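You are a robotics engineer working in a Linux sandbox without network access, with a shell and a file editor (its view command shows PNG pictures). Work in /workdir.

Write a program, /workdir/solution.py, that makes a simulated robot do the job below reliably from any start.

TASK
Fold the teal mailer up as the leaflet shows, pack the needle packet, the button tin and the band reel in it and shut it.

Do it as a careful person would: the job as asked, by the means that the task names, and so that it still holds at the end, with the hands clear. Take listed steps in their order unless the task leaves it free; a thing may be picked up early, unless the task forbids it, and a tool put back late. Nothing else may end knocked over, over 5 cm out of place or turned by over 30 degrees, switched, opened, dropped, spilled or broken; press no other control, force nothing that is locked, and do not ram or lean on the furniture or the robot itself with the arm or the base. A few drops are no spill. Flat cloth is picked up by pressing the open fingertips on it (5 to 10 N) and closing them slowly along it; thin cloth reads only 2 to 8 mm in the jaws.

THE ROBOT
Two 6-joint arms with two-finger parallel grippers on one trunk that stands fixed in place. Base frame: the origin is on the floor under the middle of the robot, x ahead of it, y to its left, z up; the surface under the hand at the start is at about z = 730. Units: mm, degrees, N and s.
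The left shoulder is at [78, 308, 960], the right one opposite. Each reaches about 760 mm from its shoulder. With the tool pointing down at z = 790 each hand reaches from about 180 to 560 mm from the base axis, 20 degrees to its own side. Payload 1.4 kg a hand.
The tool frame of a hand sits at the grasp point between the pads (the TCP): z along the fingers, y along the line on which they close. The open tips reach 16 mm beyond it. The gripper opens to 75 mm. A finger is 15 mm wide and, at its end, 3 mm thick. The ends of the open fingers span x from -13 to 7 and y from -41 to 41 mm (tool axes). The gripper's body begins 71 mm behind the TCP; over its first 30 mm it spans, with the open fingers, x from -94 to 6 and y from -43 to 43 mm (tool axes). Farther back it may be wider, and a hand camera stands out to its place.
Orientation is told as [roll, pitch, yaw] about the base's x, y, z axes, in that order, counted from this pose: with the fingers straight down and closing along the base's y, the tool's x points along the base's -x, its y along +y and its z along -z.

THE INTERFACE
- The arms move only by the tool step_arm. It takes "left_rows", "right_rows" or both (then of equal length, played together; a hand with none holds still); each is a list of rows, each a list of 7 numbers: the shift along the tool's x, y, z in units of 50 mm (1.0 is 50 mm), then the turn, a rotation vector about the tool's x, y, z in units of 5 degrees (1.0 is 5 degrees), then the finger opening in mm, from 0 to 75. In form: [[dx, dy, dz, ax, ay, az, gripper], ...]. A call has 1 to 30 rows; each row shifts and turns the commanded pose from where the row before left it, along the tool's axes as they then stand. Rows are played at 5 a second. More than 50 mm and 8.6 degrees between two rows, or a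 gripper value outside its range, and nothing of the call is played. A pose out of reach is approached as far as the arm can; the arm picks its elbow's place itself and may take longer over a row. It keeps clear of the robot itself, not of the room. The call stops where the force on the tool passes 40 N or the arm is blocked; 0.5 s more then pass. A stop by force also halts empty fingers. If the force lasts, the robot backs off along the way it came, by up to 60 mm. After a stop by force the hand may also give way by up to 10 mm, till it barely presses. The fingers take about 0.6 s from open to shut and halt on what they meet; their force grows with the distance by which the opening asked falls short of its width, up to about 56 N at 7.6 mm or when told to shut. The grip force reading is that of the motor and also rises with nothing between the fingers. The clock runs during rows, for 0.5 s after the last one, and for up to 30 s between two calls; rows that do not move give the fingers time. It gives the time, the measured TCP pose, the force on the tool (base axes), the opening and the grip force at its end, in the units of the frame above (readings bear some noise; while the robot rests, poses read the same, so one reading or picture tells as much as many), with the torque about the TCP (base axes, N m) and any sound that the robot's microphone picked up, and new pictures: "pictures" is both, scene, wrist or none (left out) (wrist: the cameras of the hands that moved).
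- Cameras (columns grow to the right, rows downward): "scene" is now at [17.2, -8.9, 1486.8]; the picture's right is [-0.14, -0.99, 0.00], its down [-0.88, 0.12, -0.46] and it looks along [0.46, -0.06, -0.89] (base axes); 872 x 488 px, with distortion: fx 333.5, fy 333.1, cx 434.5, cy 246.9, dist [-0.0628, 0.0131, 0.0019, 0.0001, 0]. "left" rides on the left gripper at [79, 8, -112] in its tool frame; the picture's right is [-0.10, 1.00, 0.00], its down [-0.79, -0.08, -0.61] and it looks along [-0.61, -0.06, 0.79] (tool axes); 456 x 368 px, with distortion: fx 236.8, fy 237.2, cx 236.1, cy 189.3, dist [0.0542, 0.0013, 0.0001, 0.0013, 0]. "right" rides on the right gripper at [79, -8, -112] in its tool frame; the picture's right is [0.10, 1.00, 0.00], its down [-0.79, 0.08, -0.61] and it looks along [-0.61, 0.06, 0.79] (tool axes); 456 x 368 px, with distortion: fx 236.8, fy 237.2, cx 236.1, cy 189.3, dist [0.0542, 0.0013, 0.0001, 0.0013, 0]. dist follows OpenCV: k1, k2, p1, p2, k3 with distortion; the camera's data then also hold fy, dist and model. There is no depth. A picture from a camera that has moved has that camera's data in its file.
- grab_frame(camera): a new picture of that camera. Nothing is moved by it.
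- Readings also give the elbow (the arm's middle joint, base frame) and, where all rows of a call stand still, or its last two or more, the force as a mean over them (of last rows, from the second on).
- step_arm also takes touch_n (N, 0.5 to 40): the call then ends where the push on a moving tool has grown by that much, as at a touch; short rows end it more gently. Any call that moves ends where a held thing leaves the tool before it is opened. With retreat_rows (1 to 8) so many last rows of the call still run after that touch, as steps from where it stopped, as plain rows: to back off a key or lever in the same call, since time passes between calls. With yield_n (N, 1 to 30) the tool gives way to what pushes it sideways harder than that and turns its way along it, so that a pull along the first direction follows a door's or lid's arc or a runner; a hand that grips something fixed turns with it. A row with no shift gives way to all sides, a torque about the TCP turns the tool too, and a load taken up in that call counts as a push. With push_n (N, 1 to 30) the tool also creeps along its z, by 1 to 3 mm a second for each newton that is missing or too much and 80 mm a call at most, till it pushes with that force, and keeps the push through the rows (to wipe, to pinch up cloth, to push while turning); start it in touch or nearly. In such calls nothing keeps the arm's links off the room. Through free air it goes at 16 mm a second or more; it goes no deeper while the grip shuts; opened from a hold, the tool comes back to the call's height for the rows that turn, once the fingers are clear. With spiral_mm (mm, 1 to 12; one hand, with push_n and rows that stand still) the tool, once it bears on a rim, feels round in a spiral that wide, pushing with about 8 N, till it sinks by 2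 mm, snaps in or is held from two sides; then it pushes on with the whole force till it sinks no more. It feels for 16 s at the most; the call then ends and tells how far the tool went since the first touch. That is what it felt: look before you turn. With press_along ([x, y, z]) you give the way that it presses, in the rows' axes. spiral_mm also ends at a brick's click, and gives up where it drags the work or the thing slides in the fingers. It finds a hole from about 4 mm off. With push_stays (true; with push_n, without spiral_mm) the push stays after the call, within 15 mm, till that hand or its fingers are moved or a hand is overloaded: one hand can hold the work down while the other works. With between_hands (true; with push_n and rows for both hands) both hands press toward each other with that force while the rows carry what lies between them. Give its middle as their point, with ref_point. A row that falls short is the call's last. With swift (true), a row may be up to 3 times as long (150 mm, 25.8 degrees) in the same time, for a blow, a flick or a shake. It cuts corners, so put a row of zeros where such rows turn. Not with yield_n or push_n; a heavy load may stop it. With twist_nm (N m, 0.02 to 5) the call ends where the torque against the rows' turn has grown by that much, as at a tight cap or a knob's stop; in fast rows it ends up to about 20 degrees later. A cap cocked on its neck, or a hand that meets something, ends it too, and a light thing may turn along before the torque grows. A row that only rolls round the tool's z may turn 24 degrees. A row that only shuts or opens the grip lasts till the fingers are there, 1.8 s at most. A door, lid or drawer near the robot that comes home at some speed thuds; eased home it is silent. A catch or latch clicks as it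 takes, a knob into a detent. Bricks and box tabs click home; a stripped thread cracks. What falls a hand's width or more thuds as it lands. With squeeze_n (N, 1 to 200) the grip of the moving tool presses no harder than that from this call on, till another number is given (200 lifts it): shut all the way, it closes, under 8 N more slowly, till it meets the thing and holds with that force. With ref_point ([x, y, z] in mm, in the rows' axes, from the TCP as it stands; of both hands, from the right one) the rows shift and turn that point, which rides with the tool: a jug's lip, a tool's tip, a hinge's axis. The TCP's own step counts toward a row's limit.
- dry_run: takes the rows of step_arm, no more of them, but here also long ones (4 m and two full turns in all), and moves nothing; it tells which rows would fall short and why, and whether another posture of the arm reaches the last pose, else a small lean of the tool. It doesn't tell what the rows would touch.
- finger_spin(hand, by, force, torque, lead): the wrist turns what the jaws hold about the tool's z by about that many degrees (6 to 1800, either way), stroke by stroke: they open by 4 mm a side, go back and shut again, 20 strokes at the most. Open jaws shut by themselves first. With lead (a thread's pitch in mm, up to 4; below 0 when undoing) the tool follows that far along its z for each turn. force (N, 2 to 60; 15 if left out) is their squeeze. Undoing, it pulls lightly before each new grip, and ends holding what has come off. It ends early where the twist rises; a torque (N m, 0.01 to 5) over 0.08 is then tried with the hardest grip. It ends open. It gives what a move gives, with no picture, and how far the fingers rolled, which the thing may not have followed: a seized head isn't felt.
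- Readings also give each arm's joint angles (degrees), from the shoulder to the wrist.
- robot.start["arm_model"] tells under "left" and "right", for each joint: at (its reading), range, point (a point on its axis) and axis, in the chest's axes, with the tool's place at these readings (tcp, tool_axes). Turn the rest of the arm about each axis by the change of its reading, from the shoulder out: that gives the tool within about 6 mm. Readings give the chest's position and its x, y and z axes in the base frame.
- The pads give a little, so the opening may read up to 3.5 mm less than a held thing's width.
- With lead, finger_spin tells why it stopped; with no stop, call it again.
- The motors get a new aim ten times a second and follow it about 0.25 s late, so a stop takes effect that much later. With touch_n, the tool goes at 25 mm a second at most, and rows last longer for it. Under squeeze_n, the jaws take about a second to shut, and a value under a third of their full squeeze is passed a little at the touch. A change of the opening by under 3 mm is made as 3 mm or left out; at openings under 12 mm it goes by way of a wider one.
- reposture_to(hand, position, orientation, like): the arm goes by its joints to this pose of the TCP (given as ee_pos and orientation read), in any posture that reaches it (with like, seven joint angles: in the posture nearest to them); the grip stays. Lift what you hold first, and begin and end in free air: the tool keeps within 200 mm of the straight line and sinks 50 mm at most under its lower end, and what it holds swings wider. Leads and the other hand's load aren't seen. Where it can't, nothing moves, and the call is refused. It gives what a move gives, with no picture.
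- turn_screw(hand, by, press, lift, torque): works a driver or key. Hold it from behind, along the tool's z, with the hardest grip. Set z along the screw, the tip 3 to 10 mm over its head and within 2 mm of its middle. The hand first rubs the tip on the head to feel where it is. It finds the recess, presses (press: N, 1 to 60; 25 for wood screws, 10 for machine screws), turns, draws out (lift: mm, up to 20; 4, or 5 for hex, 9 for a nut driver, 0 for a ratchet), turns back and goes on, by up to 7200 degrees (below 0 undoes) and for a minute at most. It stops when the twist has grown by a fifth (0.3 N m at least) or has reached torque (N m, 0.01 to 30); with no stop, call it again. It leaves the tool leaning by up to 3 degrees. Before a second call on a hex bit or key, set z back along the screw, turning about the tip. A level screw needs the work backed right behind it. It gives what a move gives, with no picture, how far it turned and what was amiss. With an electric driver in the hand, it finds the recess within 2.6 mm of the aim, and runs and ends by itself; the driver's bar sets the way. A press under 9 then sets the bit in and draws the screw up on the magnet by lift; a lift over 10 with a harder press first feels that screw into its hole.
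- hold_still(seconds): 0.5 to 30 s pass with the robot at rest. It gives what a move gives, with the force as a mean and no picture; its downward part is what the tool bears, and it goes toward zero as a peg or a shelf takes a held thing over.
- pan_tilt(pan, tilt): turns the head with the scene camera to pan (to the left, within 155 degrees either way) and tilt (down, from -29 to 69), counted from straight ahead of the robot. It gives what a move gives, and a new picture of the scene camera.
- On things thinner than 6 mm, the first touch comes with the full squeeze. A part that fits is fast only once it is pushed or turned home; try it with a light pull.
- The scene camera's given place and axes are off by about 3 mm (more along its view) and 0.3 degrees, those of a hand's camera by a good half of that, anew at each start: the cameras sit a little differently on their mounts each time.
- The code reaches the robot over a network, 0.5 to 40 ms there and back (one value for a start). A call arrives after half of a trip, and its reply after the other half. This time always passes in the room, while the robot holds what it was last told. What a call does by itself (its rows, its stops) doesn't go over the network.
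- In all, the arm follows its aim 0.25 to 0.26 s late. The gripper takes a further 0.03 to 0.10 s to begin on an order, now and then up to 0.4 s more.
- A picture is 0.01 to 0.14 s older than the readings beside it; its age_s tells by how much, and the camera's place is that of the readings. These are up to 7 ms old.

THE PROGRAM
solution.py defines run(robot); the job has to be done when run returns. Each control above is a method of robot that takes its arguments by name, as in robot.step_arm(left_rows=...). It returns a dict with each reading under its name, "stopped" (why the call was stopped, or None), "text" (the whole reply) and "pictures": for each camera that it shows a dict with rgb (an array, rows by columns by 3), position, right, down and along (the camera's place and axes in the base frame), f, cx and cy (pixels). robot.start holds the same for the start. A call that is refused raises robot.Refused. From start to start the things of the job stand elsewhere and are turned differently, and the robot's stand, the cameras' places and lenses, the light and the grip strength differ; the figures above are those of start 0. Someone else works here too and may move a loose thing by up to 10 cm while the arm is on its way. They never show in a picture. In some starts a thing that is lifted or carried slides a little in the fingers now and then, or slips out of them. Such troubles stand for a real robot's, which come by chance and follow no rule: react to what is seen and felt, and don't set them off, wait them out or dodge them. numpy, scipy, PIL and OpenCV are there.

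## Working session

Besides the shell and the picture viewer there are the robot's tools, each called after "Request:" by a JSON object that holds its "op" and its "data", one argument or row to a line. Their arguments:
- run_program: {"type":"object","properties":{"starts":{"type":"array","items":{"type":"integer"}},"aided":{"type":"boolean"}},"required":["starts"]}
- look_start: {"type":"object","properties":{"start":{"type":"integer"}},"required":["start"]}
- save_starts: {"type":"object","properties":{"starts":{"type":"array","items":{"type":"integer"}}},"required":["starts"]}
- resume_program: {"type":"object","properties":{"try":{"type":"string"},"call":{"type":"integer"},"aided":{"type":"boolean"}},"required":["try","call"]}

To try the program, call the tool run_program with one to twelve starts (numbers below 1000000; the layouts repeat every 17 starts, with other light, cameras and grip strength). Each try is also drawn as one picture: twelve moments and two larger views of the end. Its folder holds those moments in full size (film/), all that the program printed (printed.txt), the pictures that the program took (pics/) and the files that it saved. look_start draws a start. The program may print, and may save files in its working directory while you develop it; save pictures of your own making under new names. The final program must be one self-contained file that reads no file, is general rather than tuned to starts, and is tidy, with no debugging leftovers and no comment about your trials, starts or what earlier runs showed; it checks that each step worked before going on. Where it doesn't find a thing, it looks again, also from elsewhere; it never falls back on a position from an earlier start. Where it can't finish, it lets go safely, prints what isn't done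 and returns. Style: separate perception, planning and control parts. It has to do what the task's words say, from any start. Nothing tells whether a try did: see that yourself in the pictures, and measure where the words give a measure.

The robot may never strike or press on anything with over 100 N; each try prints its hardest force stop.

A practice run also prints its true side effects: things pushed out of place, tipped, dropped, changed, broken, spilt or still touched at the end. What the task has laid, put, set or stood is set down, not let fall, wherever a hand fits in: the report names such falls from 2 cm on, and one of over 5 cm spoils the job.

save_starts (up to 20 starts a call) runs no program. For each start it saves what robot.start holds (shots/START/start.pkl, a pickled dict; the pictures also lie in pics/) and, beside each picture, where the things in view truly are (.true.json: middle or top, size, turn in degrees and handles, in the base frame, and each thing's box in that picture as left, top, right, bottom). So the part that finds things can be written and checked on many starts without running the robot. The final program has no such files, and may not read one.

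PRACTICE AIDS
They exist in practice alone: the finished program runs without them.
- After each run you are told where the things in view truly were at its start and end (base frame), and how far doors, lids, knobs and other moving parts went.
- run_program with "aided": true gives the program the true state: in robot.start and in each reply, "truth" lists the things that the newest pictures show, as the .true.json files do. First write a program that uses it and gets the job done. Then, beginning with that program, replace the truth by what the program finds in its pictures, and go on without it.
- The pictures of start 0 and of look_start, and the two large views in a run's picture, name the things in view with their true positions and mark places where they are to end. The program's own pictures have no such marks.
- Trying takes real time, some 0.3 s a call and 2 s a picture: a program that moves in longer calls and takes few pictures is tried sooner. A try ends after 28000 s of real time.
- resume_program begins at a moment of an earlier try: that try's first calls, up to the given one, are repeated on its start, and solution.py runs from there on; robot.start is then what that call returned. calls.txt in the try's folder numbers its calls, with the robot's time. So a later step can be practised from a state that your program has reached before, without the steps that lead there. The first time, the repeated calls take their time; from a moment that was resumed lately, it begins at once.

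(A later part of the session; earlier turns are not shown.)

```bash
cd /workdir && cat src/a_geometry.py src/b_perception.py
```

```text
"""Fold the teal mailer, pack the three things into it and shut it.

Parts: geometry (card and arm models), perception (model fits to pictures, arm
calibration), control (soft-joint motion), planning (where things go), skills and the job.
Units are mm, degrees and N.  The mailer's frame has X along its front wall, Y toward
the lid and Z up from the table; a side is +1 (right) or -1 (left).
"""
import collections
import functools
import itertools

import cv2
import numpy as np
from scipy.optimize import least_squares

# ----------------------------------------------------------------------------- geometry

TABLE = 730.0
X, Y, Z = np.eye(3)
NO_FORCE = np.zeros(3)
LEFT, HEAD, RIGHT = -1, 0, 1
SIDES = (LEFT, RIGHT)
NAME = {LEFT: "left", HEAD: "scene", RIGHT: "right"}


class Failed(Exception):
    """A step did not give what it should."""


def rot(vector):
    """Rotation matrix of a rotation vector in degrees."""
    return cv2.Rodrigues(np.radians(np.asarray(vector, float)))[0]


def rot_vector(matrix):
    """Rotation vector in degrees of a rotation matrix."""
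    sine = np.array([matrix[2, 1] - matrix[1, 2], matrix[0, 2] - matrix[2, 0], matrix[1, 0] - matrix[0, 1]]) / 2
    if np.trace(matrix) > 2.99:
        return np.degrees(sine * (1 + sine @ sine / 6))
    return np.degrees(cv2.Rodrigues(np.ascontiguousarray(matrix))[0].ravel())


def norm(vector):
    return float(np.linalg.norm(vector))


def unit(vector):
    return np.asarray(vector, float) / norm(vector)


def wrap(angle, period=360.0):
    return (angle + period / 2) % period - period / 2


def at(side, x, y, z):
    """A point or vector given for the right side, mirrored for the left."""
    return np.array([side * x, y, z], float)


FINGERS_DOWN = np.diag([-1.0, 1.0, -1.0])


def aim(side, heading, tilt, roll=0.0, lean=0.0):
    """Tool axes in the mailer's frame, given for the right hand and mirrored for the left.

    The fingers are tilted from straight down toward the heading (0 is +Y, 90 is inward).
    """
    return (rot(Z * (side * heading + 90)) @ rot(-Y * tilt) @ rot(X * side * lean)
            @ FINGERS_DOWN @ rot(Z * side * roll))


def _panels():
    """name: (parent, a point of the crease, outward direction, convex outline) of the flat blank."""
    def both(half):
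        return half + [(-x, y) for x, y in half[::-1]]

    panels = {
        "base": (None, (0, 0), (1, 0), both([(93, -54), (93, 54)])),
        "front": ("base", (0, -54), (0, -1), both([(90, -116.7), (90, -54)])),
        "back": ("base", (0, 54), (0, 1), both([(90, 54), (90, 117)])),
        "lid": ("back", (0, 117), (0, 1), both([(82, 117), (82, 221.5)])),
        "tuck": ("lid", (0, 221.5), (0, 1),
                 both([(76.5, 221.5), (76.5, 255), (74, 265), (68, 272.5), (58, 276.5), (50, 277)])),
    }
    ear = [(90, 57.3), (135, 57.3), (139, 61), (139, 98.5), (113, 113), (90, 114.5)]
    right = {
        "front ear": ("front", 90, [(x, -y) for x, y in ear]),
        "back ear": ("back", 90, ear),
        "wing": ("lid", 82, [(82, 119.5), (95, 122.5), (105, 128.5), (120.5, 142.6), (134.7, 163), (134.7, 195.6),
                             (82, 214.2)]),
        "outer": ("base", 93, [(93, -54.5), (156, -54.5), (156, 54.5), (93, 54.5)]),
        "top": ("outer", 156, [(156, -50.5), (163, -50.5), (163, 50.5), (156, 50.5)]),
        "inner": ("top", 163, [(163, -50.5), (222.3, -47.5), (222.3, 47.5), (163, 50.5)]),
    }
    for side in SIDES:
        for name, (parent, crease, outline) in right.items():
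            parent = part(side, parent) if parent in right else parent
            panels[part(side, name)] = (parent, (side * crease, 0), (side, 0), [(side * x, y) for x, y in outline])
    return panels


def part(side, name):
    return f"{NAME[side]} {name}"


PANELS = _panels()
HALF_CARD = 1.5
THUMB_NOTCH = 11.0
TUCK_CREASE = PANELS["tuck"][1][1]


def panel_frames(folds):
    """name: (R, t) taking flat coordinates (height from mid-card) to the mailer's frame."""
    frames = {}
    for name, (parent, crease, outward, _) in PANELS.items():
        if parent is None:
            frames[name] = (np.eye(3), Z * HALF_CARD)
            continue
        turn = rot(np.array([outward[1], -outward[0], 0]) * folds.get(name, 0.0))
        crease = np.array([*crease, 0.0])
        R, t = frames[parent]
        frames[name] = (R @ turn, t + R @ (crease - turn @ crease))
    return frames


def on(folds, name, x, y, out=0.0):
    """Flat point (x, y) of a panel, `out` mm from mid-card toward the outside, in the mailer's frame."""
    R, t = panel_frames(folds)[name]
    return R @ [x, y, -out] + t


class Mailer:
    """What is believed of the mailer: its pose in the base frame and the angles of its creases."""

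    POSE = ("x", "y", "z", "roll", "pitch", "yaw")

    def __init__(self, **values):
        self.values = {"x": 0.0, "y": 0.0, "z": TABLE, "roll": 0.0, "pitch": 0.0, "yaw": 0.0, **values}
        v = self.values
        self.origin = np.array([v["x"], v["y"], v["z"]], float)
        self.yaw = v["yaw"]
        self.axes = rot(Z * v["yaw"]) @ rot([v["roll"], v["pitch"], 0.0])
        self.folds = {name: angle for name, angle in v.items() if name not in self.POSE}

    def __getitem__(self, name):
        return self.values.get(name, 0.0)

    def but(self, changes=None, **more):
        return Mailer(**{**self.values, **(changes or {}), **more})

    def world(self, points):
        return np.asarray(points, float) @ self.axes.T + self.origin

    def local(self, points):
        return (np.asarray(points, float) - self.origin) @ self.axes


ROOM = Mailer(yaw=-90.0)    # a frame on the table's plane under the robot: X to the right, Y ahead

JOINTS = [0, 1, 3, 4, 5, 6]
WRIST_CENTRE = np.array([-44.0, 0.0, -167.0])
TIP = 16.0
FINGER_SPHERES = 16


class Chain:
    """Forward and inverse kinematics of one arm, from the robot's arm model."""

    def __init__(self, start, side):
        model = start["arm_model"][NAME[side]]
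        chest = np.array(start["chest position"], float)
        self.side = side
        self.zero = np.array(model["at"], float)[JOINTS]
        self.range = np.array(model["range"], float)[JOINTS]
        self.points = np.array(model["point"], float)[JOINTS] + chest
        self.axes = np.array([unit(axis) for axis in np.array(model["axis"], float)[JOINTS]])
        self.tcp = np.array(model["tcp"], float) + chest
        u, _, vt = np.linalg.svd(np.array(model["tool_axes"], float).T)
        self.tool = u @ vt

    def links(self, q):
        """TCP, tool axes, and a point and the axis of each joint."""
        R, t, points, axes = np.eye(3), np.zeros(3), [], []
        for point, axis, angle in zip(self.points, self.axes, q - self.zero):
            points.append(R @ point + t)
            axes.append(R @ axis)
            turn = rot(axis * angle)
            t = t + R @ (point - turn @ point)
            R = R @ turn
        return R @ self.tcp + t, R @ self.tool, np.array(points), np.array(axes)

    def pose(self, q):
        return self.links(q)[:2]

    def solve(self, p, R, seed=None):
        """Joint angles for a TCP pose, near the seed or in the usual posture, and the error left."""
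        if seed is None:
            wrist = p + R @ WRIST_CENTRE - self.points[0]
            seed = [self.side * np.degrees(np.arctan2(wrist[1], wrist[0])), 30, 70, 30, 90, 0]
        q = np.array(seed, float)
        for _ in range(60):
            p_now, R_now, points, axes = self.links(q)
            error = np.r_[p - p_now, 3 * rot_vector(R @ R_now.T)]
            if np.abs(error).max() < 0.02:
                break
            jacobian = np.vstack([np.radians(np.cross(axes, p_now - points)).T, 3 * axes.T])
            step = np.linalg.solve(jacobian.T @ jacobian + 1e-3 * np.eye(6), jacobian.T @ error)
            q += step * min(1.0, 20 / np.abs(step).max())
        return q, norm(error)

    def margin(self, q):
        """Degrees to the nearest joint limit."""
        return float(np.minimum(q - self.range[:, 0], self.range[:, 1] - q).min())

    def gravity(self, q):
        """Torque in N m that the arm's own weight puts on each joint."""
        _, R, points, axes = self.links(q)
        masses = [(1, 1.3, (points[1] + points[2]) / 2), (2, 1.0, (points[2] + points[3]) / 2),
                  (3, 0.45, points[3]), (4, 0.4, points[4]), (5, 0.75, points[5] + R[:, 2] * 50)]
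        torque = np.zeros(6)
        for link, mass, centre in masses:
            arms, ax = centre - points[:link + 1], axes[:link + 1]
            torque[:link + 1] += 9.81e-3 * mass * (arms[:, 0] * ax[:, 1] - arms[:, 1] * ax[:, 0])
        return torque

    def spheres(self, q, opening):
        """Centres and radii of spheres that roughly fill the arm; those of the fingers come first."""
        p, R, points, axes = self.links(q)
        finger = [(0, 12, 3), (-2, -4, 4), (-16, -6, 3), (-2, -25, 7), (-30, -25, 6), (-4, -52, 11),
                  (-45, -50, 11), (-86, -62, 11)]
        hand = [(x, f * (opening / 2 + r), z, r) for x, z, r in finger for f in (-1, 1)]
        hand += [(x, y, -80, 12) for x in (-80, -44, -6) for y in (-31, 31)]
        hand += [(-44, 0, z, 31) for z in (-95, -125, -155, -185)]
        hand += [(79, -8 * self.side, -112, 17), (50, 0, -112, 8), (20, 0, -112, 8)]
        hand = np.array(hand, float)
        wrist = p + R @ WRIST_CENTRE
        ahead = unit(points[4] - wrist)
        up = np.cross(axes[3], ahead)
        up *= np.sign(up @ (points[3] - wrist))
        arm = [(*(wrist + ahead * 45), 31), (*(wrist + ahead * 68), 31), (*(wrist + ahead * 50 + up * 40), 28)]
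        arm += [(*(points[3] + axes[3] * a), 33) for a in (-15, 15)]
        arm += [(*(points[2] + (points[3] - points[2]) * u), 38) for u in (0.8, 0.6, 0.4, 0.2)]
        arm = np.array(arm)
        return np.vstack([hand[:, :3] @ R.T + p, arm[:, :3]]), np.r_[hand[:, 3], arm[:, 3]]


# --------------------------------------------------------------------------- perception

FINGER_HULL = [(9, -2, 18), (9, 5, 18), (-7, -2, 18), (-7, 5, 18), (9, -2, -68), (12, 26, -62), (9, 22, -85),
               (-85, -2, -62), (-85, 26, -62)]
PALM_HULL = [(x, y, z) for x, z in ((10, -65), (-98, -65), (25, -100)) for y in (-48, 48)]


class View:
    """An undistorted picture with its camera, and a map of how teal each pixel is."""

    def __init__(self, picture, position, axes):
        self.K = np.array([[picture["f"], 0, picture["cx"]], [0, picture.get("fy", picture["f"]), picture["cy"]],
                           [0, 0, 1.0]])
        self.position, self.axes = position, axes
        rgb = np.asarray(picture["rgb"], np.float32)
        self.size = rgb.shape[1], rgb.shape[0]
        maps = cv2.initUndistortRectifyMap(self.K, np.array(picture.get("dist", [0] * 5), float), None, self.K,
                                           self.size, cv2.CV_32FC1)
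        self.rgb = cv2.remap(rgb, *maps, cv2.INTER_CUBIC).clip(0, 255)
        self.clear = cv2.erode(cv2.remap(np.ones(rgb.shape[:2], np.uint8), *maps, cv2.INTER_NEAREST),
                               np.ones((5, 5), np.uint8), borderValue=0)
        smooth = cv2.GaussianBlur(self.rgb, (0, 0), 0.5)
        cyan = (smooth[..., 1] + smooth[..., 2]) / 2
        chroma = cyan - smooth[..., 0]
        purity = ((chroma / (cyan + smooth[..., 0] + 10) - 0.06) / 0.3).clip(0, 1)
        nearby = cv2.dilate(chroma * (purity > 0.7), np.ones((5, 5), np.uint8))
        self.teal = np.maximum(purity ** 2, np.where(nearby > 15, chroma / np.maximum(nearby, 15), 0).clip(0, 1))

    def in_camera(self, points):
        return (np.asarray(points, float) - self.position) @ self.axes

    def pixels(self, in_camera):
        image = in_camera @ self.K.T
        return image[..., :2] / np.maximum(image[..., 2:], 1e-3)

    def project(self, points):
        return self.pixels(self.in_camera(points))

    def on_plane(self, pixel, height):
        ray = self.axes @ np.linalg.solve(self.K, [*pixel, 1.0])
        return self.position + ray * (height - self.position[2]) / ray[2]

    def hide(self, centres, radii):
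        """Mark what lies behind these spheres as unseen."""
        centres = self.in_camera(centres)
        for centre, pixel, radius in zip(centres, self.pixels(centres), radii):
            if centre[2] > radius + 10 and np.abs(pixel).max() < 3000:
                size = self.K[0, 0] * radius * norm(centre) / centre[2] ** 2
                cv2.circle(self.clear, tuple(int(round(c)) for c in pixel), int(size + 1), 0, -1)

    def hide_gripper(self, p, R, opening):
        """Mark what lies behind the fingers and the palm of a gripper with this TCP pose as unseen."""
        fingers = [[(x, f * (opening / 2 + y), z) for x, y, z in FINGER_HULL] for f in (-1, 1)]
        for hull in (*fingers, PALM_HULL):
            corners = self.in_camera(np.array(hull) @ R.T + p)
            if corners[:, 2].min() > 5:
                cv2.fillConvexPoly(self.clear, cv2.convexHull(self.pixels(corners).clip(-3000, 3000).astype(np.int32)), 0)

    def from_above(self, image, height, grid):
        """The image laid out on a level plane; rows run along the base's x, columns along its y."""
        pixels = self.project(np.dstack([*grid, np.full_like(grid[0], height)])).astype(np.float32)
        return cv2.remap(image.astype(np.float32), pixels[..., 0], pixels[..., 1], cv2.INTER_LINEAR)


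def told_pose(picture):
    """The camera's place and axes as the robot tells them."""
    u, _, vt = np.linalg.svd(np.array([picture["right"], picture["down"], picture["along"]], float).T)
    return np.array(picture["position"], float), u @ vt


def _outline_pieces(length=6.0):
    """Short pieces of all panel outlines: panel number, both ends, and whether the card is cut there."""
    creases = {name: [PANELS[name][1:3]] * (PANELS[name][0] is not None)
               + [child[1:3] for child in PANELS.values() if child[0] == name] for name in PANELS}
    pieces = []
    for number, (name, (_, _, _, outline)) in enumerate(PANELS.items()):
        outline = np.array(outline, float)
        for a, b in zip(outline, np.roll(outline, -1, 0)):
            ends = np.linspace(a, b, max(1, round(norm(b - a) / length)) + 1)
            cut = not any(abs((a - p) @ d) + abs((b - p) @ d) < 0.1 for p, d in creases[name])
            pieces += [(number, *p, 0, *q, 0, cut) for p, q in zip(ends, ends[1:])
                       if not (name == "front" and cut and abs(p[0] + q[0]) / 2 < THUMB_NOTCH)]
    pieces = np.array(pieces, float)
    return pieces[:, 0].astype(int), pieces[:, 1:4], pieces[:, 4:7], pieces[:, 7] > 0


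PIECE_PANEL, PIECE_START, PIECE_END, PIECE_CUT = _outline_pieces()
PANEL_NAMES = list(PANELS)
OUTLINES = [np.c_[np.array(panel[3], float), np.zeros(len(panel[3]))] for panel in PANELS.values()]


def panels_in_camera(view, mailer):
    """Axes and origins of all panels in the camera's frame."""
    frames = list(panel_frames(mailer.folds).values())
    return (view.axes.T @ mailer.axes @ np.array([R for R, _ in frames]),
            view.in_camera(mailer.world([t for _, t in frames])))


def place_pieces(frames, flat):
    return np.einsum("nij,nj->ni", frames[0][PIECE_PANEL], flat) + frames[1][PIECE_PANEL]


def unhidden(frames, points):
    """Which of the pieces' points (camera frame) no other panel covers."""
    seen = points[:, 2] > 30
    for number, (R, t, outline) in enumerate(zip(*frames, OUTLINES)):
        share = (t @ R[:, 2]) / (points @ R[:, 2] + 1e-9)
        hit = (points * share[:, None] - t) @ R[:, :2]
        edges = np.roll(outline, -1, 0) - outline
        sides = hit @ np.array([-edges[:, 1], edges[:, 0]]) - (outline[:, 1] * edges[:, 0] - outline[:, 0] * edges[:, 1])
        inside = (sides > 0).all(1) | (sides < 0).all(1)
        seen &= ~(inside & (share > 0) & ((1 - share) * points[:, 2] > 2.5) & (PIECE_PANEL != number))
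    return seen


def clip_near(polygon, near=25.0):
    kept = []
    for a, b in zip(polygon, np.roll(polygon, -1, 0)):
        if a[2] > near:
            kept.append(a)
        if (a[2] > near) != (b[2] > near):
            kept.append(a + (b - a) * (near - a[2]) / (b[2] - a[2]))
    return np.array(kept)


def draw_mailer(view, mailer, zoom=3):
    """The teal map the mailer would give, each piece's lift to its near face, and which pieces show."""
    frames = panels_in_camera(view, mailer)
    facing = -HALF_CARD * np.sign(np.einsum("ni,ni->n", frames[0][:, :, 2], frames[1]))
    canvas = np.zeros((view.size[1] * zoom, view.size[0] * zoom), np.uint8)

    def fill(polygon, value):
        corners = ((view.pixels(polygon) + 0.5) * zoom - 0.5).clip(-20000, 20000)
        cv2.fillConvexPoly(canvas, (corners * 16).round().astype(np.int32), value, shift=4)

    for R, t, outline, lift in zip(*frames, OUTLINES, facing):
        for face in (lift, 0.0):
            polygon = clip_near((outline + Z * face) @ R.T + t)
            if len(polygon) > 2:
                fill(polygon, 255)
    lift = facing[PIECE_PANEL, None] * Z
    middle = (PIECE_START + PIECE_END) / 2
    seen = unhidden(frames, place_pieces(frames, middle + lift))
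    quads = np.stack([place_pieces(frames, flat) for flat in
                      (PIECE_START + lift, PIECE_END + lift, PIECE_END - lift, PIECE_START - lift)], 1)
    outward = np.cross(PIECE_END - PIECE_START, Z)
    outward *= np.sign(np.einsum("ni,ni->n", outward, middle - np.array([o.mean(0) for o in OUTLINES])[PIECE_PANEL]))[:, None]
    toward = np.einsum("ni,ni->n", place_pieces(frames, middle + outward) - quads.mean(1), quads.mean(1)) < 0
    for quad in quads[seen & PIECE_CUT & toward]:
        fill(quad, 0)
    return cv2.resize(canvas, view.size, interpolation=cv2.INTER_AREA).astype(np.float32) / 255, lift, seen


class Edges:
    """The mailer's visible edges, each sought in the picture along its normal within `reach` pixels."""

    def __init__(self, view, mailer, reach):
        self.view = view
        self.drawn, lift, seen = draw_mailer(view, mailer)
        self.flat = (PIECE_START + PIECE_END) / 2 + lift
        frames = panels_in_camera(view, mailer)
        pixel = view.pixels(place_pieces(frames, self.flat))
        along = view.pixels(place_pieces(frames, PIECE_END + lift)) - pixel
        length = np.linalg.norm(along, axis=1, keepdims=True) + 1e-9
        self.normal = along[:, ::-1] * [1, -1] / length
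        step = max(0.5, reach / 10)
        half, shifts = 6, int(round(reach / step))

        def profiles(image, count, blur=0.0):
            image = cv2.GaussianBlur(image, (0, 0), blur) if blur else image
            spots = pixel[:, None] + np.arange(-count, count + 1)[:, None] * step * self.normal[:, None]
            spots = spots.clip(-9999, 9999).astype(np.float32)
            return cv2.remap(image, spots[..., 0], spots[..., 1], cv2.INTER_LINEAR)

        expected = profiles(self.drawn, half, np.hypot(0.7, step * 0.7))
        expected -= expected.mean(1, keepdims=True)
        power = (expected ** 2).sum(1)
        windows = np.lib.stride_tricks.sliding_window_view
        found = windows(profiles(view.teal, half + shifts, step * 0.7), 2 * half + 1, 1)
        found = found - found.mean(2, keepdims=True)
        product = np.einsum("nsk,nk->ns", found, expected)
        match = product / np.sqrt((power[:, None] + 1e-6) * ((found ** 2).sum(2) + 0.08 * power[:, None] + 0.01))
        clear = windows(profiles(view.clear.astype(np.float32), half + shifts), 2 * half + 1, 1)[..., 2:-2].min(2) > 0.5
        best = (np.where(clear, match, -1) - 0.08 * np.linspace(-1, 1, 2 * shifts + 1) ** 2).argmax(1)
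        inner = best.clip(1, 2 * shifts - 1)
        before, peak, after = (match[np.arange(len(best)), inner + k] for k in (-1, 0, 1))
        self.shift = (inner - shifts + (0.5 * (after - before) / np.maximum(2 * peak - before - after, 1e-3))
                      .clip(-1, 1)) * step
        self.target, self.length = pixel + self.shift[:, None] * self.normal, 2 * length[:, 0]
        self.expected = seen & (power > 0.06) & clear[:, shifts] & (length[:, 0] > 0.4)
        self.found = self.expected & (peak > 0.7) & (best == inner)
        self.weight = np.sqrt((power * length[:, 0]).clip(0, 1))[self.found]

    def share(self):
        """The pixels of edge that each piece stands for; pieces that fall on one another share theirs."""
        target, length, share = self.target[self.expected], self.length[self.expected], np.zeros(len(self.length))
        width = np.maximum(length, 2.0)[:, None]
        crowd = np.exp(-0.5 * ((target[:, None] - target) ** 2).sum(2) / width ** 2) @ length / (2.5 * width[:, 0])
        share[self.expected] = length / np.maximum(crowd, 1)
        return share

    def misses(self, mailer):
        """How many pixels each edge that was found lies from where this mailer would have it."""
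        pixel = self.view.pixels(place_pieces(panels_in_camera(self.view, mailer), self.flat))
        return ((pixel - self.target) * self.normal).sum(1)[self.found]


def agreement(views, mailer, names=PANEL_NAMES):
    """How many edge pieces of these panels should show, and the share of them that is in its place."""
    chosen = np.isin(PIECE_PANEL, [PANEL_NAMES.index(name) for name in names])
    expected = in_place = 0
    for edges in (Edges(view, mailer, 2.5) for view in views):
        expected += (chosen & edges.expected).sum()
        in_place += (chosen & edges.found & (np.abs(edges.shift) < 1.3)).sum()
    return int(expected), in_place / max(1, expected)


def fit_mailer(views, mailer, spread, reaches=(8, 4, 2.5, 2.5)):
    """Refine the values named in `spread` (name: prior deviation); gives the mailer and the information."""
    names, sigma = list(spread), np.array(list(spread.values()), float)
    prior = np.array([mailer[name] for name in names])
    values, information = prior.copy(), np.diag(sigma ** -2)

    def with_values(v):
        return mailer.but(dict(zip(names, v)))

    for reach in reaches:
        edges = [Edges(view, with_values(values), reach) for view in views]
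        sureness = np.concatenate([e.weight for e in edges])
        if len(sureness) < 8:
            break
        nudged = [with_values(values + d) for d in np.vstack([np.zeros(len(names)), 0.1 * np.eye(len(names))])]
        misses, *others = [np.concatenate([e.misses(m) for e in edges]) for m in nudged]
        slope = (np.array(others) - misses).T / 0.1
        step = np.zeros(len(names))
        for scale in reach * np.array([1.0, 0.5, 0.3, 0.2, 0.2]):
            weight = (sureness / (1 + ((misses + slope @ step) / scale) ** 2) / max(0.5, reach / 5)) ** 2
            information = slope.T @ (slope * weight[:, None]) + np.diag(sigma ** -2)
            step = -np.linalg.solve(information, slope.T @ (weight * misses) + (values - prior) / sigma ** 2)
        values = values + step
    return with_values(values), information


def table_grid(cell):
    return np.meshgrid(np.arange(60.0, 900, cell), np.arange(-640.0, 640, cell), indexing="ij")


def search_mailer(view, mailer, turns, distance, cell=5.0):
    """The pose, within a distance and these turns of the given one, whose outline fits the teal best."""
    grid = table_grid(cell)
    seen = view.from_above((2 * view.teal - 1) * view.clear, TABLE, grid)
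    reach = int(distance / cell)
    seen = cv2.copyMakeBorder(seen, reach, reach, reach, reach, cv2.BORDER_CONSTANT, value=0)
    best = (-np.inf, mailer)
    for turn in turns:
        turned = mailer.but(yaw=mailer.yaw + turn)
        drawn = view.from_above(draw_mailer(view, turned, 1)[0], TABLE, grid)
        _, score, _, (column, row) = cv2.minMaxLoc(cv2.matchTemplate(seen, drawn, cv2.TM_CCORR))
        if score > best[0]:
            best = (score, turned.but(x=mailer["x"] + (row - reach) * cell, y=mailer["y"] + (column - reach) * cell))
    return best[1]


def likeness(views, mailer):
    """How well a mailer explains the views: edges found, less edges missed and teal out of place."""
    total = 0.0
    for view in views:
        edges = Edges(view, mailer, 3.0)
        near = edges.found * (1 - 0.1 * edges.shift ** 2)
        total += (2 * near - edges.expected) @ edges.share() - 0.5 * (view.clear * (edges.drawn - view.teal) ** 2).sum()
    return total


def locate_mailer(views, mailer, creases, scans):
    """The mailer's pose and these creases' angles.

    Each scan is a list of changes to the angles; the likeliest change of each is where the fit begins.
    """
    pose = {"x": 8, "y": 8, "yaw": 4}
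    spread = {**pose, **dict.fromkeys([*creases, *(name for scan in scans for name in scan[0])], 4)}

    def fitted(guess):
        guess = fit_mailer(views, guess, pose, (6, 3))[0]
        for scan in scans:
            guess = max((guess.but(change) for change in scan), key=lambda m: likeness(views, m))
        return fit_mailer(views, guess, spread, (4, 2.5, 2.5))[0]

    best = fitted(mailer)
    if agreement(views, best)[1] < 0.6:
        moved = fitted(search_mailer(views[0], mailer, range(-32, 33, 4), 130))
        best = max(best, moved, key=lambda m: likeness(views, m))
    return best


def angles(name, low, high):
    """A scan of one crease."""
    return [{name: angle} for angle in np.arange(low, high + 1, 3.5)]


def wall_angles(wall):
    """A scan of the front or back wall; folding it right over bends both its ears outward."""
    return [{wall: angle, part(LEFT, wall + " ear"): ear, part(RIGHT, wall + " ear"): ear}
            for angle in np.arange(0, 106, 3.5) for ear in ((0, -15, -30) if angle > 70 else (0,))]


def flap_folds(side, outer, top, inner):
    return {part(side, "outer"): outer, part(side, "top"): top, part(side, "inner"): inner}


LATCHED = (90, 81, 98)


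def flap_angles(side):
    """A scan of a side flap: flat, raised, rolled and sprung back, or latched."""
    states = [(outer, 0, 0) for outer in range(0, 66, 4)]
    states += itertools.product((42, 50, 58, 66, 78, 90), (15, 35, 55, 75), (10, 40, 62, 80))
    return [flap_folds(side, *state) for state in states + [LATCHED]]


def lid_angles(low, high):
    """A scan of the lid: with the tuck flap free, or with its end on the inside of the front wall."""
    lids = np.arange(low, high + 1, 3.5)
    inside = [(lid, 180 - lid - np.degrees(np.arcsin((105 - 104.5 * np.sin(np.radians(lid))) / 55.5)))
              for lid in lids[lids > 62]]
    return [{"lid": lid, "tuck": tuck} for lid, tuck in (*itertools.product(lids[lids < 80], (56, 66, 76)), *inside)]
```

```bash
cd /workdir && cat src/c_control.py src/d_planning.py
```

```text
# ------------------------------------------------------------------------------ control

To = collections.namedtuple("To", "tip axes opening force", defaults=(None,) * 4)
To.__doc__ = "A waypoint: a fingertip's place, the tool's axes, the opening and the push.  What is left out stays."
PAUSE = To()

STIFFNESS = np.array([80.0, 80, 80, 10, 10, 10])    # N m per radian of each joint's servo
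FRICTION = np.array([0.17, 0.66, 0.35, 0.2, 0.3, 0.3])    # degrees by which a moving motor trails
BACKLASH = np.array([0.13, 0, 0, 0, 0, 0])
FLEX = 0.08    # a link gives by this share of its servo's give
TRIM_LIMIT = np.array([2.0, 2, 2, 8, 8, 8])


class Arm:
    """One arm: where its joints stand, and what it was last told."""

    def __init__(self, start, side):
        self.side, self.name, self.chain = side, NAME[side], Chain(start, side)
        self.errors = ArmErrors(self.chain)
        self.opening = 75.0
        self.read(start)
        self.restart()

    def read(self, reply):
        roll, pitch, yaw = reply[self.name + "_orientation"]
        axes = rot(Z * yaw) @ rot(Y * pitch) @ rot(X * roll) @ FINGERS_DOWN
        self.motors = self.chain.solve(np.array(reply[self.name + "_ee_pos"], float), axes,
                                       np.array(reply[self.name + "_joint angles"], float)[JOINTS])[0]
        self.gap = float(reply[self.name + "_opening"])

    def restart(self):
        """The robot's command starts afresh from where the arm stands."""
        self.goal, self.command = self.motors, self.motors
        self.slide, self.trim, self.force = np.zeros(6), np.zeros(6), NO_FORCE

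    @property
    def give(self):
        """Degrees by which a load holds each motor off its command."""
        return self.command - self.motors - FRICTION * self.slide

    @property
    def joints(self):
        return self.motors - BACKLASH * self.slide - FLEX * self.give

    def finger(self, finger, opening=None):
        """The end of one finger (+1, -1), or the point between both (0), in tool axes."""
        return np.array([0.0, finger * ((self.opening if opening is None else opening) / 2 + 1), TIP])

    def reach(self, p, R, seed=None):
        """The joint angles at which the TCP truly has this pose; at a joint's limit the tool may lean a little."""
        q, axes = seed, R
        for _ in range(5):
            q, error = self.errors.joints_for(p, axes, q)
            if error > 1 or norm(rot_vector(R.T @ axes)) > 10:
                break
            if self.chain.margin(q) > 1.5:
                return q
            q = q.clip(*(self.chain.range + [2.5, -2.5]).T)
            axes = self.errors.tool_pose(q)[1]
        raise Failed(f"the {self.name} hand cannot reach {np.round(p)}")

    def leverage(self, q, lever):
        """Joint torques in N m per newton at a point that lies `lever` from the TCP."""
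        p, _, points, axes = self.chain.links(q)
        return np.cross(axes, p + lever - points) / 1000

    def row(self, q, opening, force, lever):
        """The step_arm row that brings the soft joints to q while the point at `lever` exerts the force."""
        self.slide = np.clip(self.slide + (q - self.goal) / 0.15, -1, 1)
        give = (1 + FLEX) * np.degrees(self.leverage(q, lever) @ force / STIFFNESS)
        command = q + self.trim + (FRICTION + BACKLASH) * self.slide + give
        p, R = self.chain.pose(self.command)
        while True:
            p_next, R_next = self.chain.pose(command)
            shift, turn = R.T @ (p_next - p), rot_vector(R.T @ R_next)
            if norm(shift) < 49 and norm(turn) < 8.4:
                break
            command = self.command + 0.9 * (command - self.command)
        self.goal, self.command, self.opening, self.force = q, command, opening, force
        return [float(v) for v in (*(shift / 50), *(turn / 5), opening)]


class Rig:
    """Both arms and the cameras.  Waypoints count in the mailer's frame unless another is named."""

    def __init__(self, robot):
        self.robot = robot
        self.arms = {side: Arm(robot.start, side) for side in SIDES}
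        self.calibration = Calibration({side: arm.chain for side, arm in self.arms.items()})
        self.mailer = self.work_pose = Mailer(x=400.0, yaw=-90.0)
        self.clicks = 0

    def calibrate(self, calibration):
        self.calibration = calibration
        for side, arm in self.arms.items():
            arm.errors = calibration.arms[side]

    def turn_head(self, pan):
        self.take(self.robot.pan_tilt(pan=pan, tilt=62))

    def view(self, camera=HEAD):
        """A new picture, with its camera's true pose and with the arms masked."""
        picture = self.robot.grab_frame(camera=NAME[camera])["pictures"][NAME[camera]]
        position, axes = told_pose(picture)
        if camera == HEAD:
            shot = Shot(HEAD, None, (position, axes))
        else:
            p, R = self.arms[camera].chain.pose(self.arms[camera].motors)
            shot = Shot(camera, self.arms[camera].joints, (R.T @ (position - p), R.T @ axes))
        view = View(picture, *self.calibration.camera_pose(shot))
        view.shot = shot
        for side, arm in self.arms.items():
            view.hide_gripper(*arm.errors.tool_pose(arm.joints), arm.gap)
            if side != camera:
                centres, radii = arm.errors.spheres(arm.joints, arm.gap)
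                view.hide(centres[FINGER_SPHERES:], radii[FINGER_SPHERES:] + 7)
        return view

    def tip(self, side, finger=0, goal=False, frame=None):
        """Where a fingertip is (or is meant to be), and the tool's axes."""
        arm, frame = self.arms[side], frame or self.mailer
        p, R = arm.errors.tool_pose(arm.goal if goal else arm.joints)
        return frame.local(p + R @ arm.finger(finger)), frame.axes.T @ R

    def push(self, side, finger=0):
        """The force that a fingertip exerts, from how far the motors trail their command."""
        arm = self.arms[side]
        leverage = arm.leverage(arm.joints, arm.errors.tool_pose(arm.joints)[1] @ arm.finger(finger))
        torque = np.radians(arm.give) * STIFFNESS
        weight = 1 / (np.radians(FRICTION + 0.15) * STIFFNESS)
        return np.linalg.lstsq(leverage * weight[:, None], torque * weight, rcond=None)[0] @ self.mailer.axes

    def steps(self, side, path, finger, frame, step, by_joints):
        """The path cut into rows: (joints, opening, force, lever) each."""
        arm = self.arms[side]
        tip, axes = self.tip(side, finger, True, frame)
        now, q, rows = To(tip, axes, arm.opening, arm.force @ frame.axes), arm.goal, []
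        for way in path:
            way = To(*[old if new is None else np.asarray(new, float) for old, new in zip(now, way)])
            turn = rot_vector(now.axes.T @ way.axes)
            count = max(1, norm(way.tip - now.tip) / step, norm(turn) / 6.5, norm(way.force - now.force) / 1.5,
                        abs(way.opening - now.opening) / 15 * abs(finger))
            if by_joints:
                R = frame.axes @ way.axes
                q_from, q_to = q, arm.reach(frame.world(way.tip) - R @ arm.finger(finger, way.opening), R)
                count = max(count, np.abs(q_to - q_from).max() / 4.5)
            for u in np.linspace(0, 1, int(np.ceil(count - 1e-3)) + 1)[1:]:
                opening = float(now.opening + (way.opening - now.opening) * (u if finger else 1))
                R = frame.axes @ now.axes @ rot(turn * u)
                lever = R @ arm.finger(finger, opening)
                if by_joints:
                    q = q_from + (q_to - q_from) * u
                else:
                    q = arm.reach(frame.world(now.tip + (way.tip - now.tip) * u) - lever, R, q)
                rows.append((q, opening, frame.axes @ (now.force + (way.force - now.force) * u), lever))
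            now = way
        return rows

    def move(self, paths, fingers=None, frame=None, step=20.0, by_joints=False, trim=None, **options):
        """Play paths (side: waypoints) together.

        `fingers` tells which fingertip the waypoints mean.  `trim` is the share of the present
        joint error to add to the command from now on; without it, earlier trim fades out.
        """
        plan = {side: self.steps(side, path, (fingers or {}).get(side, 0), frame or self.mailer, step, by_joints)
                for side, path in paths.items()}
        count = max(map(len, plan.values()))
        trims = {}
        for side, rows in plan.items():
            arm = self.arms[side]
            rows += rows[-1:] * (count - len(rows))
            final = np.zeros(6) if trim is None else arm.trim + trim * (arm.goal - arm.joints)
            trims[side] = np.linspace(arm.trim, final.clip(-TRIM_LIMIT, TRIM_LIMIT), count + 1)[1:]
        return self.play(plan, trims, options)

    def play(self, plan, trims, options, tries=3):
        count = len(next(iter(plan.values())))
        for first in range(0, count, 30):
            rows = {}
            for side, steps in plan.items():
                arm, rows[NAME[side] + "_rows"] = self.arms[side], []
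                for index in range(first, min(count, first + 30)):
                    arm.trim = trims[side][index]
                    rows[NAME[side] + "_rows"].append(arm.row(*steps[index]))
            reply = self.take(self.robot.step_arm(**rows, **options))
            short = [arm for arm in self.arms.values() if any(key.startswith(arm.name + " hand") for key in reply)]
            if reply["stopped"] or short:
                return self.after_stop(reply, plan, trims, options, first, short, tries)
        return reply

    def after_stop(self, reply, plan, trims, options, first, short, tries):
        """A grip that slid along the card ends a call too: then go on from there.  Other stops fail."""
        resting = {side: (arm.goal, arm.opening, arm.force, arm.errors.tool_pose(arm.goal)[1] @ arm.finger(0))
                   for side, arm in self.arms.items() if side not in plan}
        for arm in self.arms.values() if reply["stopped"] else short:
            arm.restart()
        if short or "left the tool" not in reply["stopped"] or not tries:
            raise Failed(reply["stopped"] or f"the {short[0].name} hand fell short")
        apart = sum(np.array([norm(step[0] - self.arms[side].joints) for step in steps[first:first + 30]])
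                    for side, steps in plan.items())
        first += int(apart.argmin())
        plan = {side: steps[first:first + 1] * 2 + steps[first:] for side, steps in plan.items()}
        count = len(next(iter(plan.values())))
        plan.update({side: [step] * count for side, step in resting.items()})
        return self.play(plan, {side: np.zeros((count, 6)) for side in plan}, options, tries - 1)

    def go(self, side, *path, finger=0, **options):
        return self.move({side: path}, {side: finger}, **options)

    def fly(self, side, *path, **options):
        """Go through free air, by the joints."""
        return self.go(side, *path, step=35.0, by_joints=True, **options)

    def wait(self, seconds):
        return self.take(self.robot.hold_still(seconds=seconds))

    def take(self, reply):
        for arm in self.arms.values():
            arm.read(reply)
        self.clicks += str(reply.get("heard", "")).count("click")
        return reply


# ----------------------------------------------------------------------------- planning

def home(side):
    return To(at(side, 400, 340, 230), aim(side, 0, 10), 75, NO_FORCE)


def radial(side, point):
    """Heading, in the room's frame, and distance of a base-frame point from this side's shoulder."""
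    ahead, inward = point[0] - 60, 300 + side * point[1]
    return np.degrees(np.arctan2(inward, ahead)), np.hypot(ahead, inward)


def body_clearance(centres, radii):
    """Distance of an arm's spheres from the robot's own platform, shoulders and mast."""
    x, y, z = centres.T
    platform = np.hypot(np.maximum(x - 173, 0), np.maximum(z - 853, 0)) - radii
    shoulder = np.where(z < 1010, np.hypot(x - 60, np.abs(y) - 300) - radii - 60, np.inf)[:-4]
    return min(platform.min(), shoulder.min(), (np.hypot(x, y) - radii - 40).min())


def leaflet_clearance(centres, radii, foot):
    return (foot - 15 + 0.3 * (centres[:, 2] - TABLE) - centres[:, 0] - radii).min()


def posture(rig, side, way, frame=ROOM):
    """The joint angles for a waypoint if the arm takes it with ease, else None."""
    arm, R = rig.arms[side], frame.axes @ way.axes
    try:
        q = arm.reach(frame.world(way.tip) - R[:, 2] * TIP, R)
    except Failed:
        return None
    easy = arm.chain.margin(q) > 8 and q[2] > 20 and body_clearance(*arm.errors.spheres(q, way.opening)) > 10
    return q if easy else None


def survey_poses(rig, side, foot, count, seed):
    """Flights to poses from which the hand's camera sees the blank, in postures as unlike as may be."""
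    arm, target, found = rig.arms[side], ROOM.local(rig.mailer.world([0, 50, 0])), []

    def free(q, height):
        centres, radii = arm.errors.spheres(q, 75)
        return (leaflet_clearance(centres, radii, foot) > 15 and (centres[:, 2] - radii).min() > TABLE + height
                and body_clearance(centres, radii) > 8 and (side * centres[:, 1]).max() < 190)

    def direct(a, b):
        return all(free(q, 30) for q in np.linspace(a, b, 9)[1:-1])

    rest = posture(rig, side, home(side))
    low, high = [-20, 0, -95, -70, -70, 210], [125, 62, 135, 70, 70, 330]
    for heading, tilt, roll, dx, dy, distance in np.random.default_rng(seed).uniform(low, high, (700, 6)):
        axes = aim(side, heading, tilt, roll)
        along = axes @ [-0.61, 0, 0.79]
        way = To(target + [dx, dy, 0] - along * distance + axes @ [-79, 0, 128], axes, 75)
        q = posture(rig, side, way) if along[2] < -0.5 and 45 < way.tip[2] < 210 else None
        if q is not None and free(q, 42) and direct(rest, q):
            found.append((q, way))
    scale, chosen = np.array([1.5, 1.5, 1, 1.5, 1.5, 0.5]), []
    for _ in range(min(count, len(found))):
        others = [q for q, _ in chosen] or [np.mean([q for q, _ in found], 0)]
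        chosen.append(max(found, key=lambda option: min(norm((option[0] - q) * scale) for q in others)))
    chosen.sort(key=lambda option: option[0][5])
    return [[way] if direct(before, q) else [home(side), way]
            for before, (q, way) in zip([rest] + [q for q, _ in chosen], chosen)]


def between(a, b, share):
    """The mailer's pose on its way from a to b."""
    x, y, _ = a.origin + share * (b.origin - a.origin)
    return a.but(x=x, y=y, yaw=a.yaw + share * wrap(b.yaw - a.yaw))


def apart(a, b):
    """About how far the mailer's outer parts lie from each other in two poses."""
    return norm(a.origin - b.origin) + 2.5 * abs(wrap(a.yaw - b.yaw))


NEAREST_PRESS = 295.0    # nearer to the robot than this, the table may end
DRAG_POINTS = [(0, -90), (0, 0), (0, 85), (0, 245)] + [(side * x, y) for side in SIDES for x, y in
                                                        ((185, 0), (120, 0), (55, -85), (55, 85), (55, 180))]


def plan_drag(rig, goal, foot):
    """For each hand the flat point that it presses and its axes, to slide the blank to the goal; or None."""
    poses = [between(rig.mailer, goal, share) for share in (0, 0.5, 1)]
    options = {side: [] for side in SIDES}
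    for side, point, swing in itertools.product(SIDES, DRAG_POINTS, (0, 55, -40)):
        spots = [pose.world([*point, 3]) for pose in poses]
        heading, distance = radial(side, spots[1])
        axes = aim(side, heading + swing, np.interp(distance, [400, 620], [18, 45]))
        if min(spot[0] for spot in spots) < NEAREST_PRESS or (swing and distance > 480):
            continue
        joints = [posture(rig, side, To(ROOM.local(spot + Z * up), axes, 0))
                  for spot, up in zip(spots + spots[::2], (0, 0, 0, 50, 50))]
        if all(q is not None for q in joints):
            spheres = [rig.arms[side].errors.spheres(q, 0) for q in joints[:3]]
            if min(leaflet_clearance(*s, foot) for s in spheres) > 0:
                options[side].append((np.array([*point, 3.0]), axes, spheres, 0.4 * abs(swing) + 0.7 * max(0, distance - 420)))

    def merit(pair):
        (a, _, spheres_a, cost_a), (b, _, spheres_b, cost_b) = pair
        gap = min((np.linalg.norm(ca[:, None] - cb, axis=2) - ra[:, None] - rb).min()
                  for (ca, ra), (cb, rb) in zip(spheres_a, spheres_b))
        return min(norm(a - b), 320) - cost_a - cost_b if gap > 30 and norm(a - b) > 140 else -np.inf

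    best = max(itertools.product(*options.values()), key=merit, default=None)
    return None if best is None or merit(best) == -np.inf else {side: o[:2] for side, o in zip(SIDES, best)}


class Floor:
    """The part of the table that has to be free of things: a map of the distance from it."""

    CELL = 5.0

    def __init__(self, polygons):
        self.grid = table_grid(self.CELL)
        free = np.ones(self.grid[0].shape, np.uint8)
        for polygon in polygons:
            cv2.fillConvexPoly(free, self.cells(polygon)[:, ::-1].copy(), 0)
        self.distance = cv2.distanceTransform(free, cv2.DIST_L2, 5) * self.CELL

    def cells(self, points):
        return ((np.asarray(points)[..., :2] - [self.grid[0][0, 0], self.grid[1][0, 0]]) / self.CELL).round().astype(np.int32)

    def room(self, point):
        return self.distance[tuple(np.clip(self.cells(point), 0, np.array(self.distance.shape) - 1))]


def swept(mailer, goal):
    """Base-frame outlines of the flat blank on its way to the goal."""
    return [between(mailer, goal, share).world(outline) for share in np.linspace(0, 1, 12) for outline in OUTLINES]


WORK_ZONE = [np.array([(150, -245), (640, -245), (640, 245), (150, 245)]),
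             np.array([(385, -330), (480, -330), (480, 330), (385, 330)])]
BOX_ZONE = [np.array([(150, -150), (640, -150), (640, 150), (150, 150)])]


def grasp_headings(thing, side):
    """Headings in the room's frame with which the jaws can take the thing, the easiest first."""
    heading, _ = radial(side, thing.place)
    if thing.kind == "packet":
        heading += wrap(side * thing.yaw - heading, 180)
        return [heading, wrap(heading + 180)]
    return [heading + turn for turn in (0, 30, -30, 60, -60, 90)]


def grip_height(axes):
    """How high over its floor the fingers' end takes a thing."""
    return 3 + 6 * abs(axes[2, 0])


def can_handle(rig, side, place, axes, others):
    """Whether the open hand can go down to this place with these axes, clear of the other things."""
    joints = [posture(rig, side, To(ROOM.local(place) + Z * up, axes, 75)) for up in (5, 75)]
    if any(q is None for q in joints):
        return False
    centres, radii = rig.arms[side].errors.spheres(joints[0], 75)
    low = centres[:, 2] - radii < TABLE + THING_HEIGHT + 4
    return all((np.linalg.norm((centres - other.place)[low, :2], axis=1) - radii[low]).min() > other.radius
               for other in others)


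def plan_grasp(rig, thing, others, tilts=(10, 20, -10, 33, -22, 45), sides=SIDES):
    """The hand, heading and tilt with which to take the thing, or None."""
    for side in sorted(sides, key=lambda side: side * thing.place[1]):
        for tilt, heading in itertools.product(tilts, grasp_headings(thing, side)):
            if can_handle(rig, side, thing.place, aim(side, heading, tilt), others):
                return side, heading, tilt
    return None


PACKING_TILT = {"packet": 31, "disc": 10}


def plan_packing(rig, thing, others, free_slots):
    """The hand, heading and tilt with which the thing can go into the box, and its slot there; or None.

    The packet lies across the middle (slot 0) with a disc on either side of it.
    """
    for side in sorted(SIDES, key=lambda side: side * thing.place[1]):
        if thing.kind == "packet":
            slot, tilts = 0, (PACKING_TILT["packet"],)
        else:
            slot, tilts = (side, (PACKING_TILT["disc"], 18, 0, -10)) if side in free_slots else (-side, (25,))
        grasp = plan_grasp(rig, thing, others, tilts, (side,))
        if grasp:
            return (*grasp, slot)
    return None


def plan_parking(rig, side, thing, tilt, others, floor):
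    """A free place out of the way where this hand can set the thing down, and the heading for it; or None."""
    widest = max([330.0] + [-side * other.place[1] for other in (thing, *others) if abs(other.place[1]) < 430])
    places = [np.array([x, -side * y, TABLE]) for x in range(315, 570, 15) for y in np.arange(widest, 200, -15)]
    places = [p for p in places if floor.room(p) > thing.radius + 12
              and all(norm(p - other.place) > thing.radius + other.radius + 35 for other in others)]
    for place in sorted(places, key=lambda p: 0.15 * norm(p - thing.place) - min(floor.room(p), 65)):
        for swing in (0, 30):
            heading = radial(side, place)[0] + swing
            if all(can_handle(rig, side, place, aim(side, heading, t), others) for t in (tilt, PACKING_TILT[thing.kind])):
                return place, heading
    return None


def distance_to_way(point, a, b):
    share = np.clip((point - a) @ (b - a) / max(1.0, (b - a) @ (b - a)), 0, 1)
    return norm(a + share * (b - a) - point)
```

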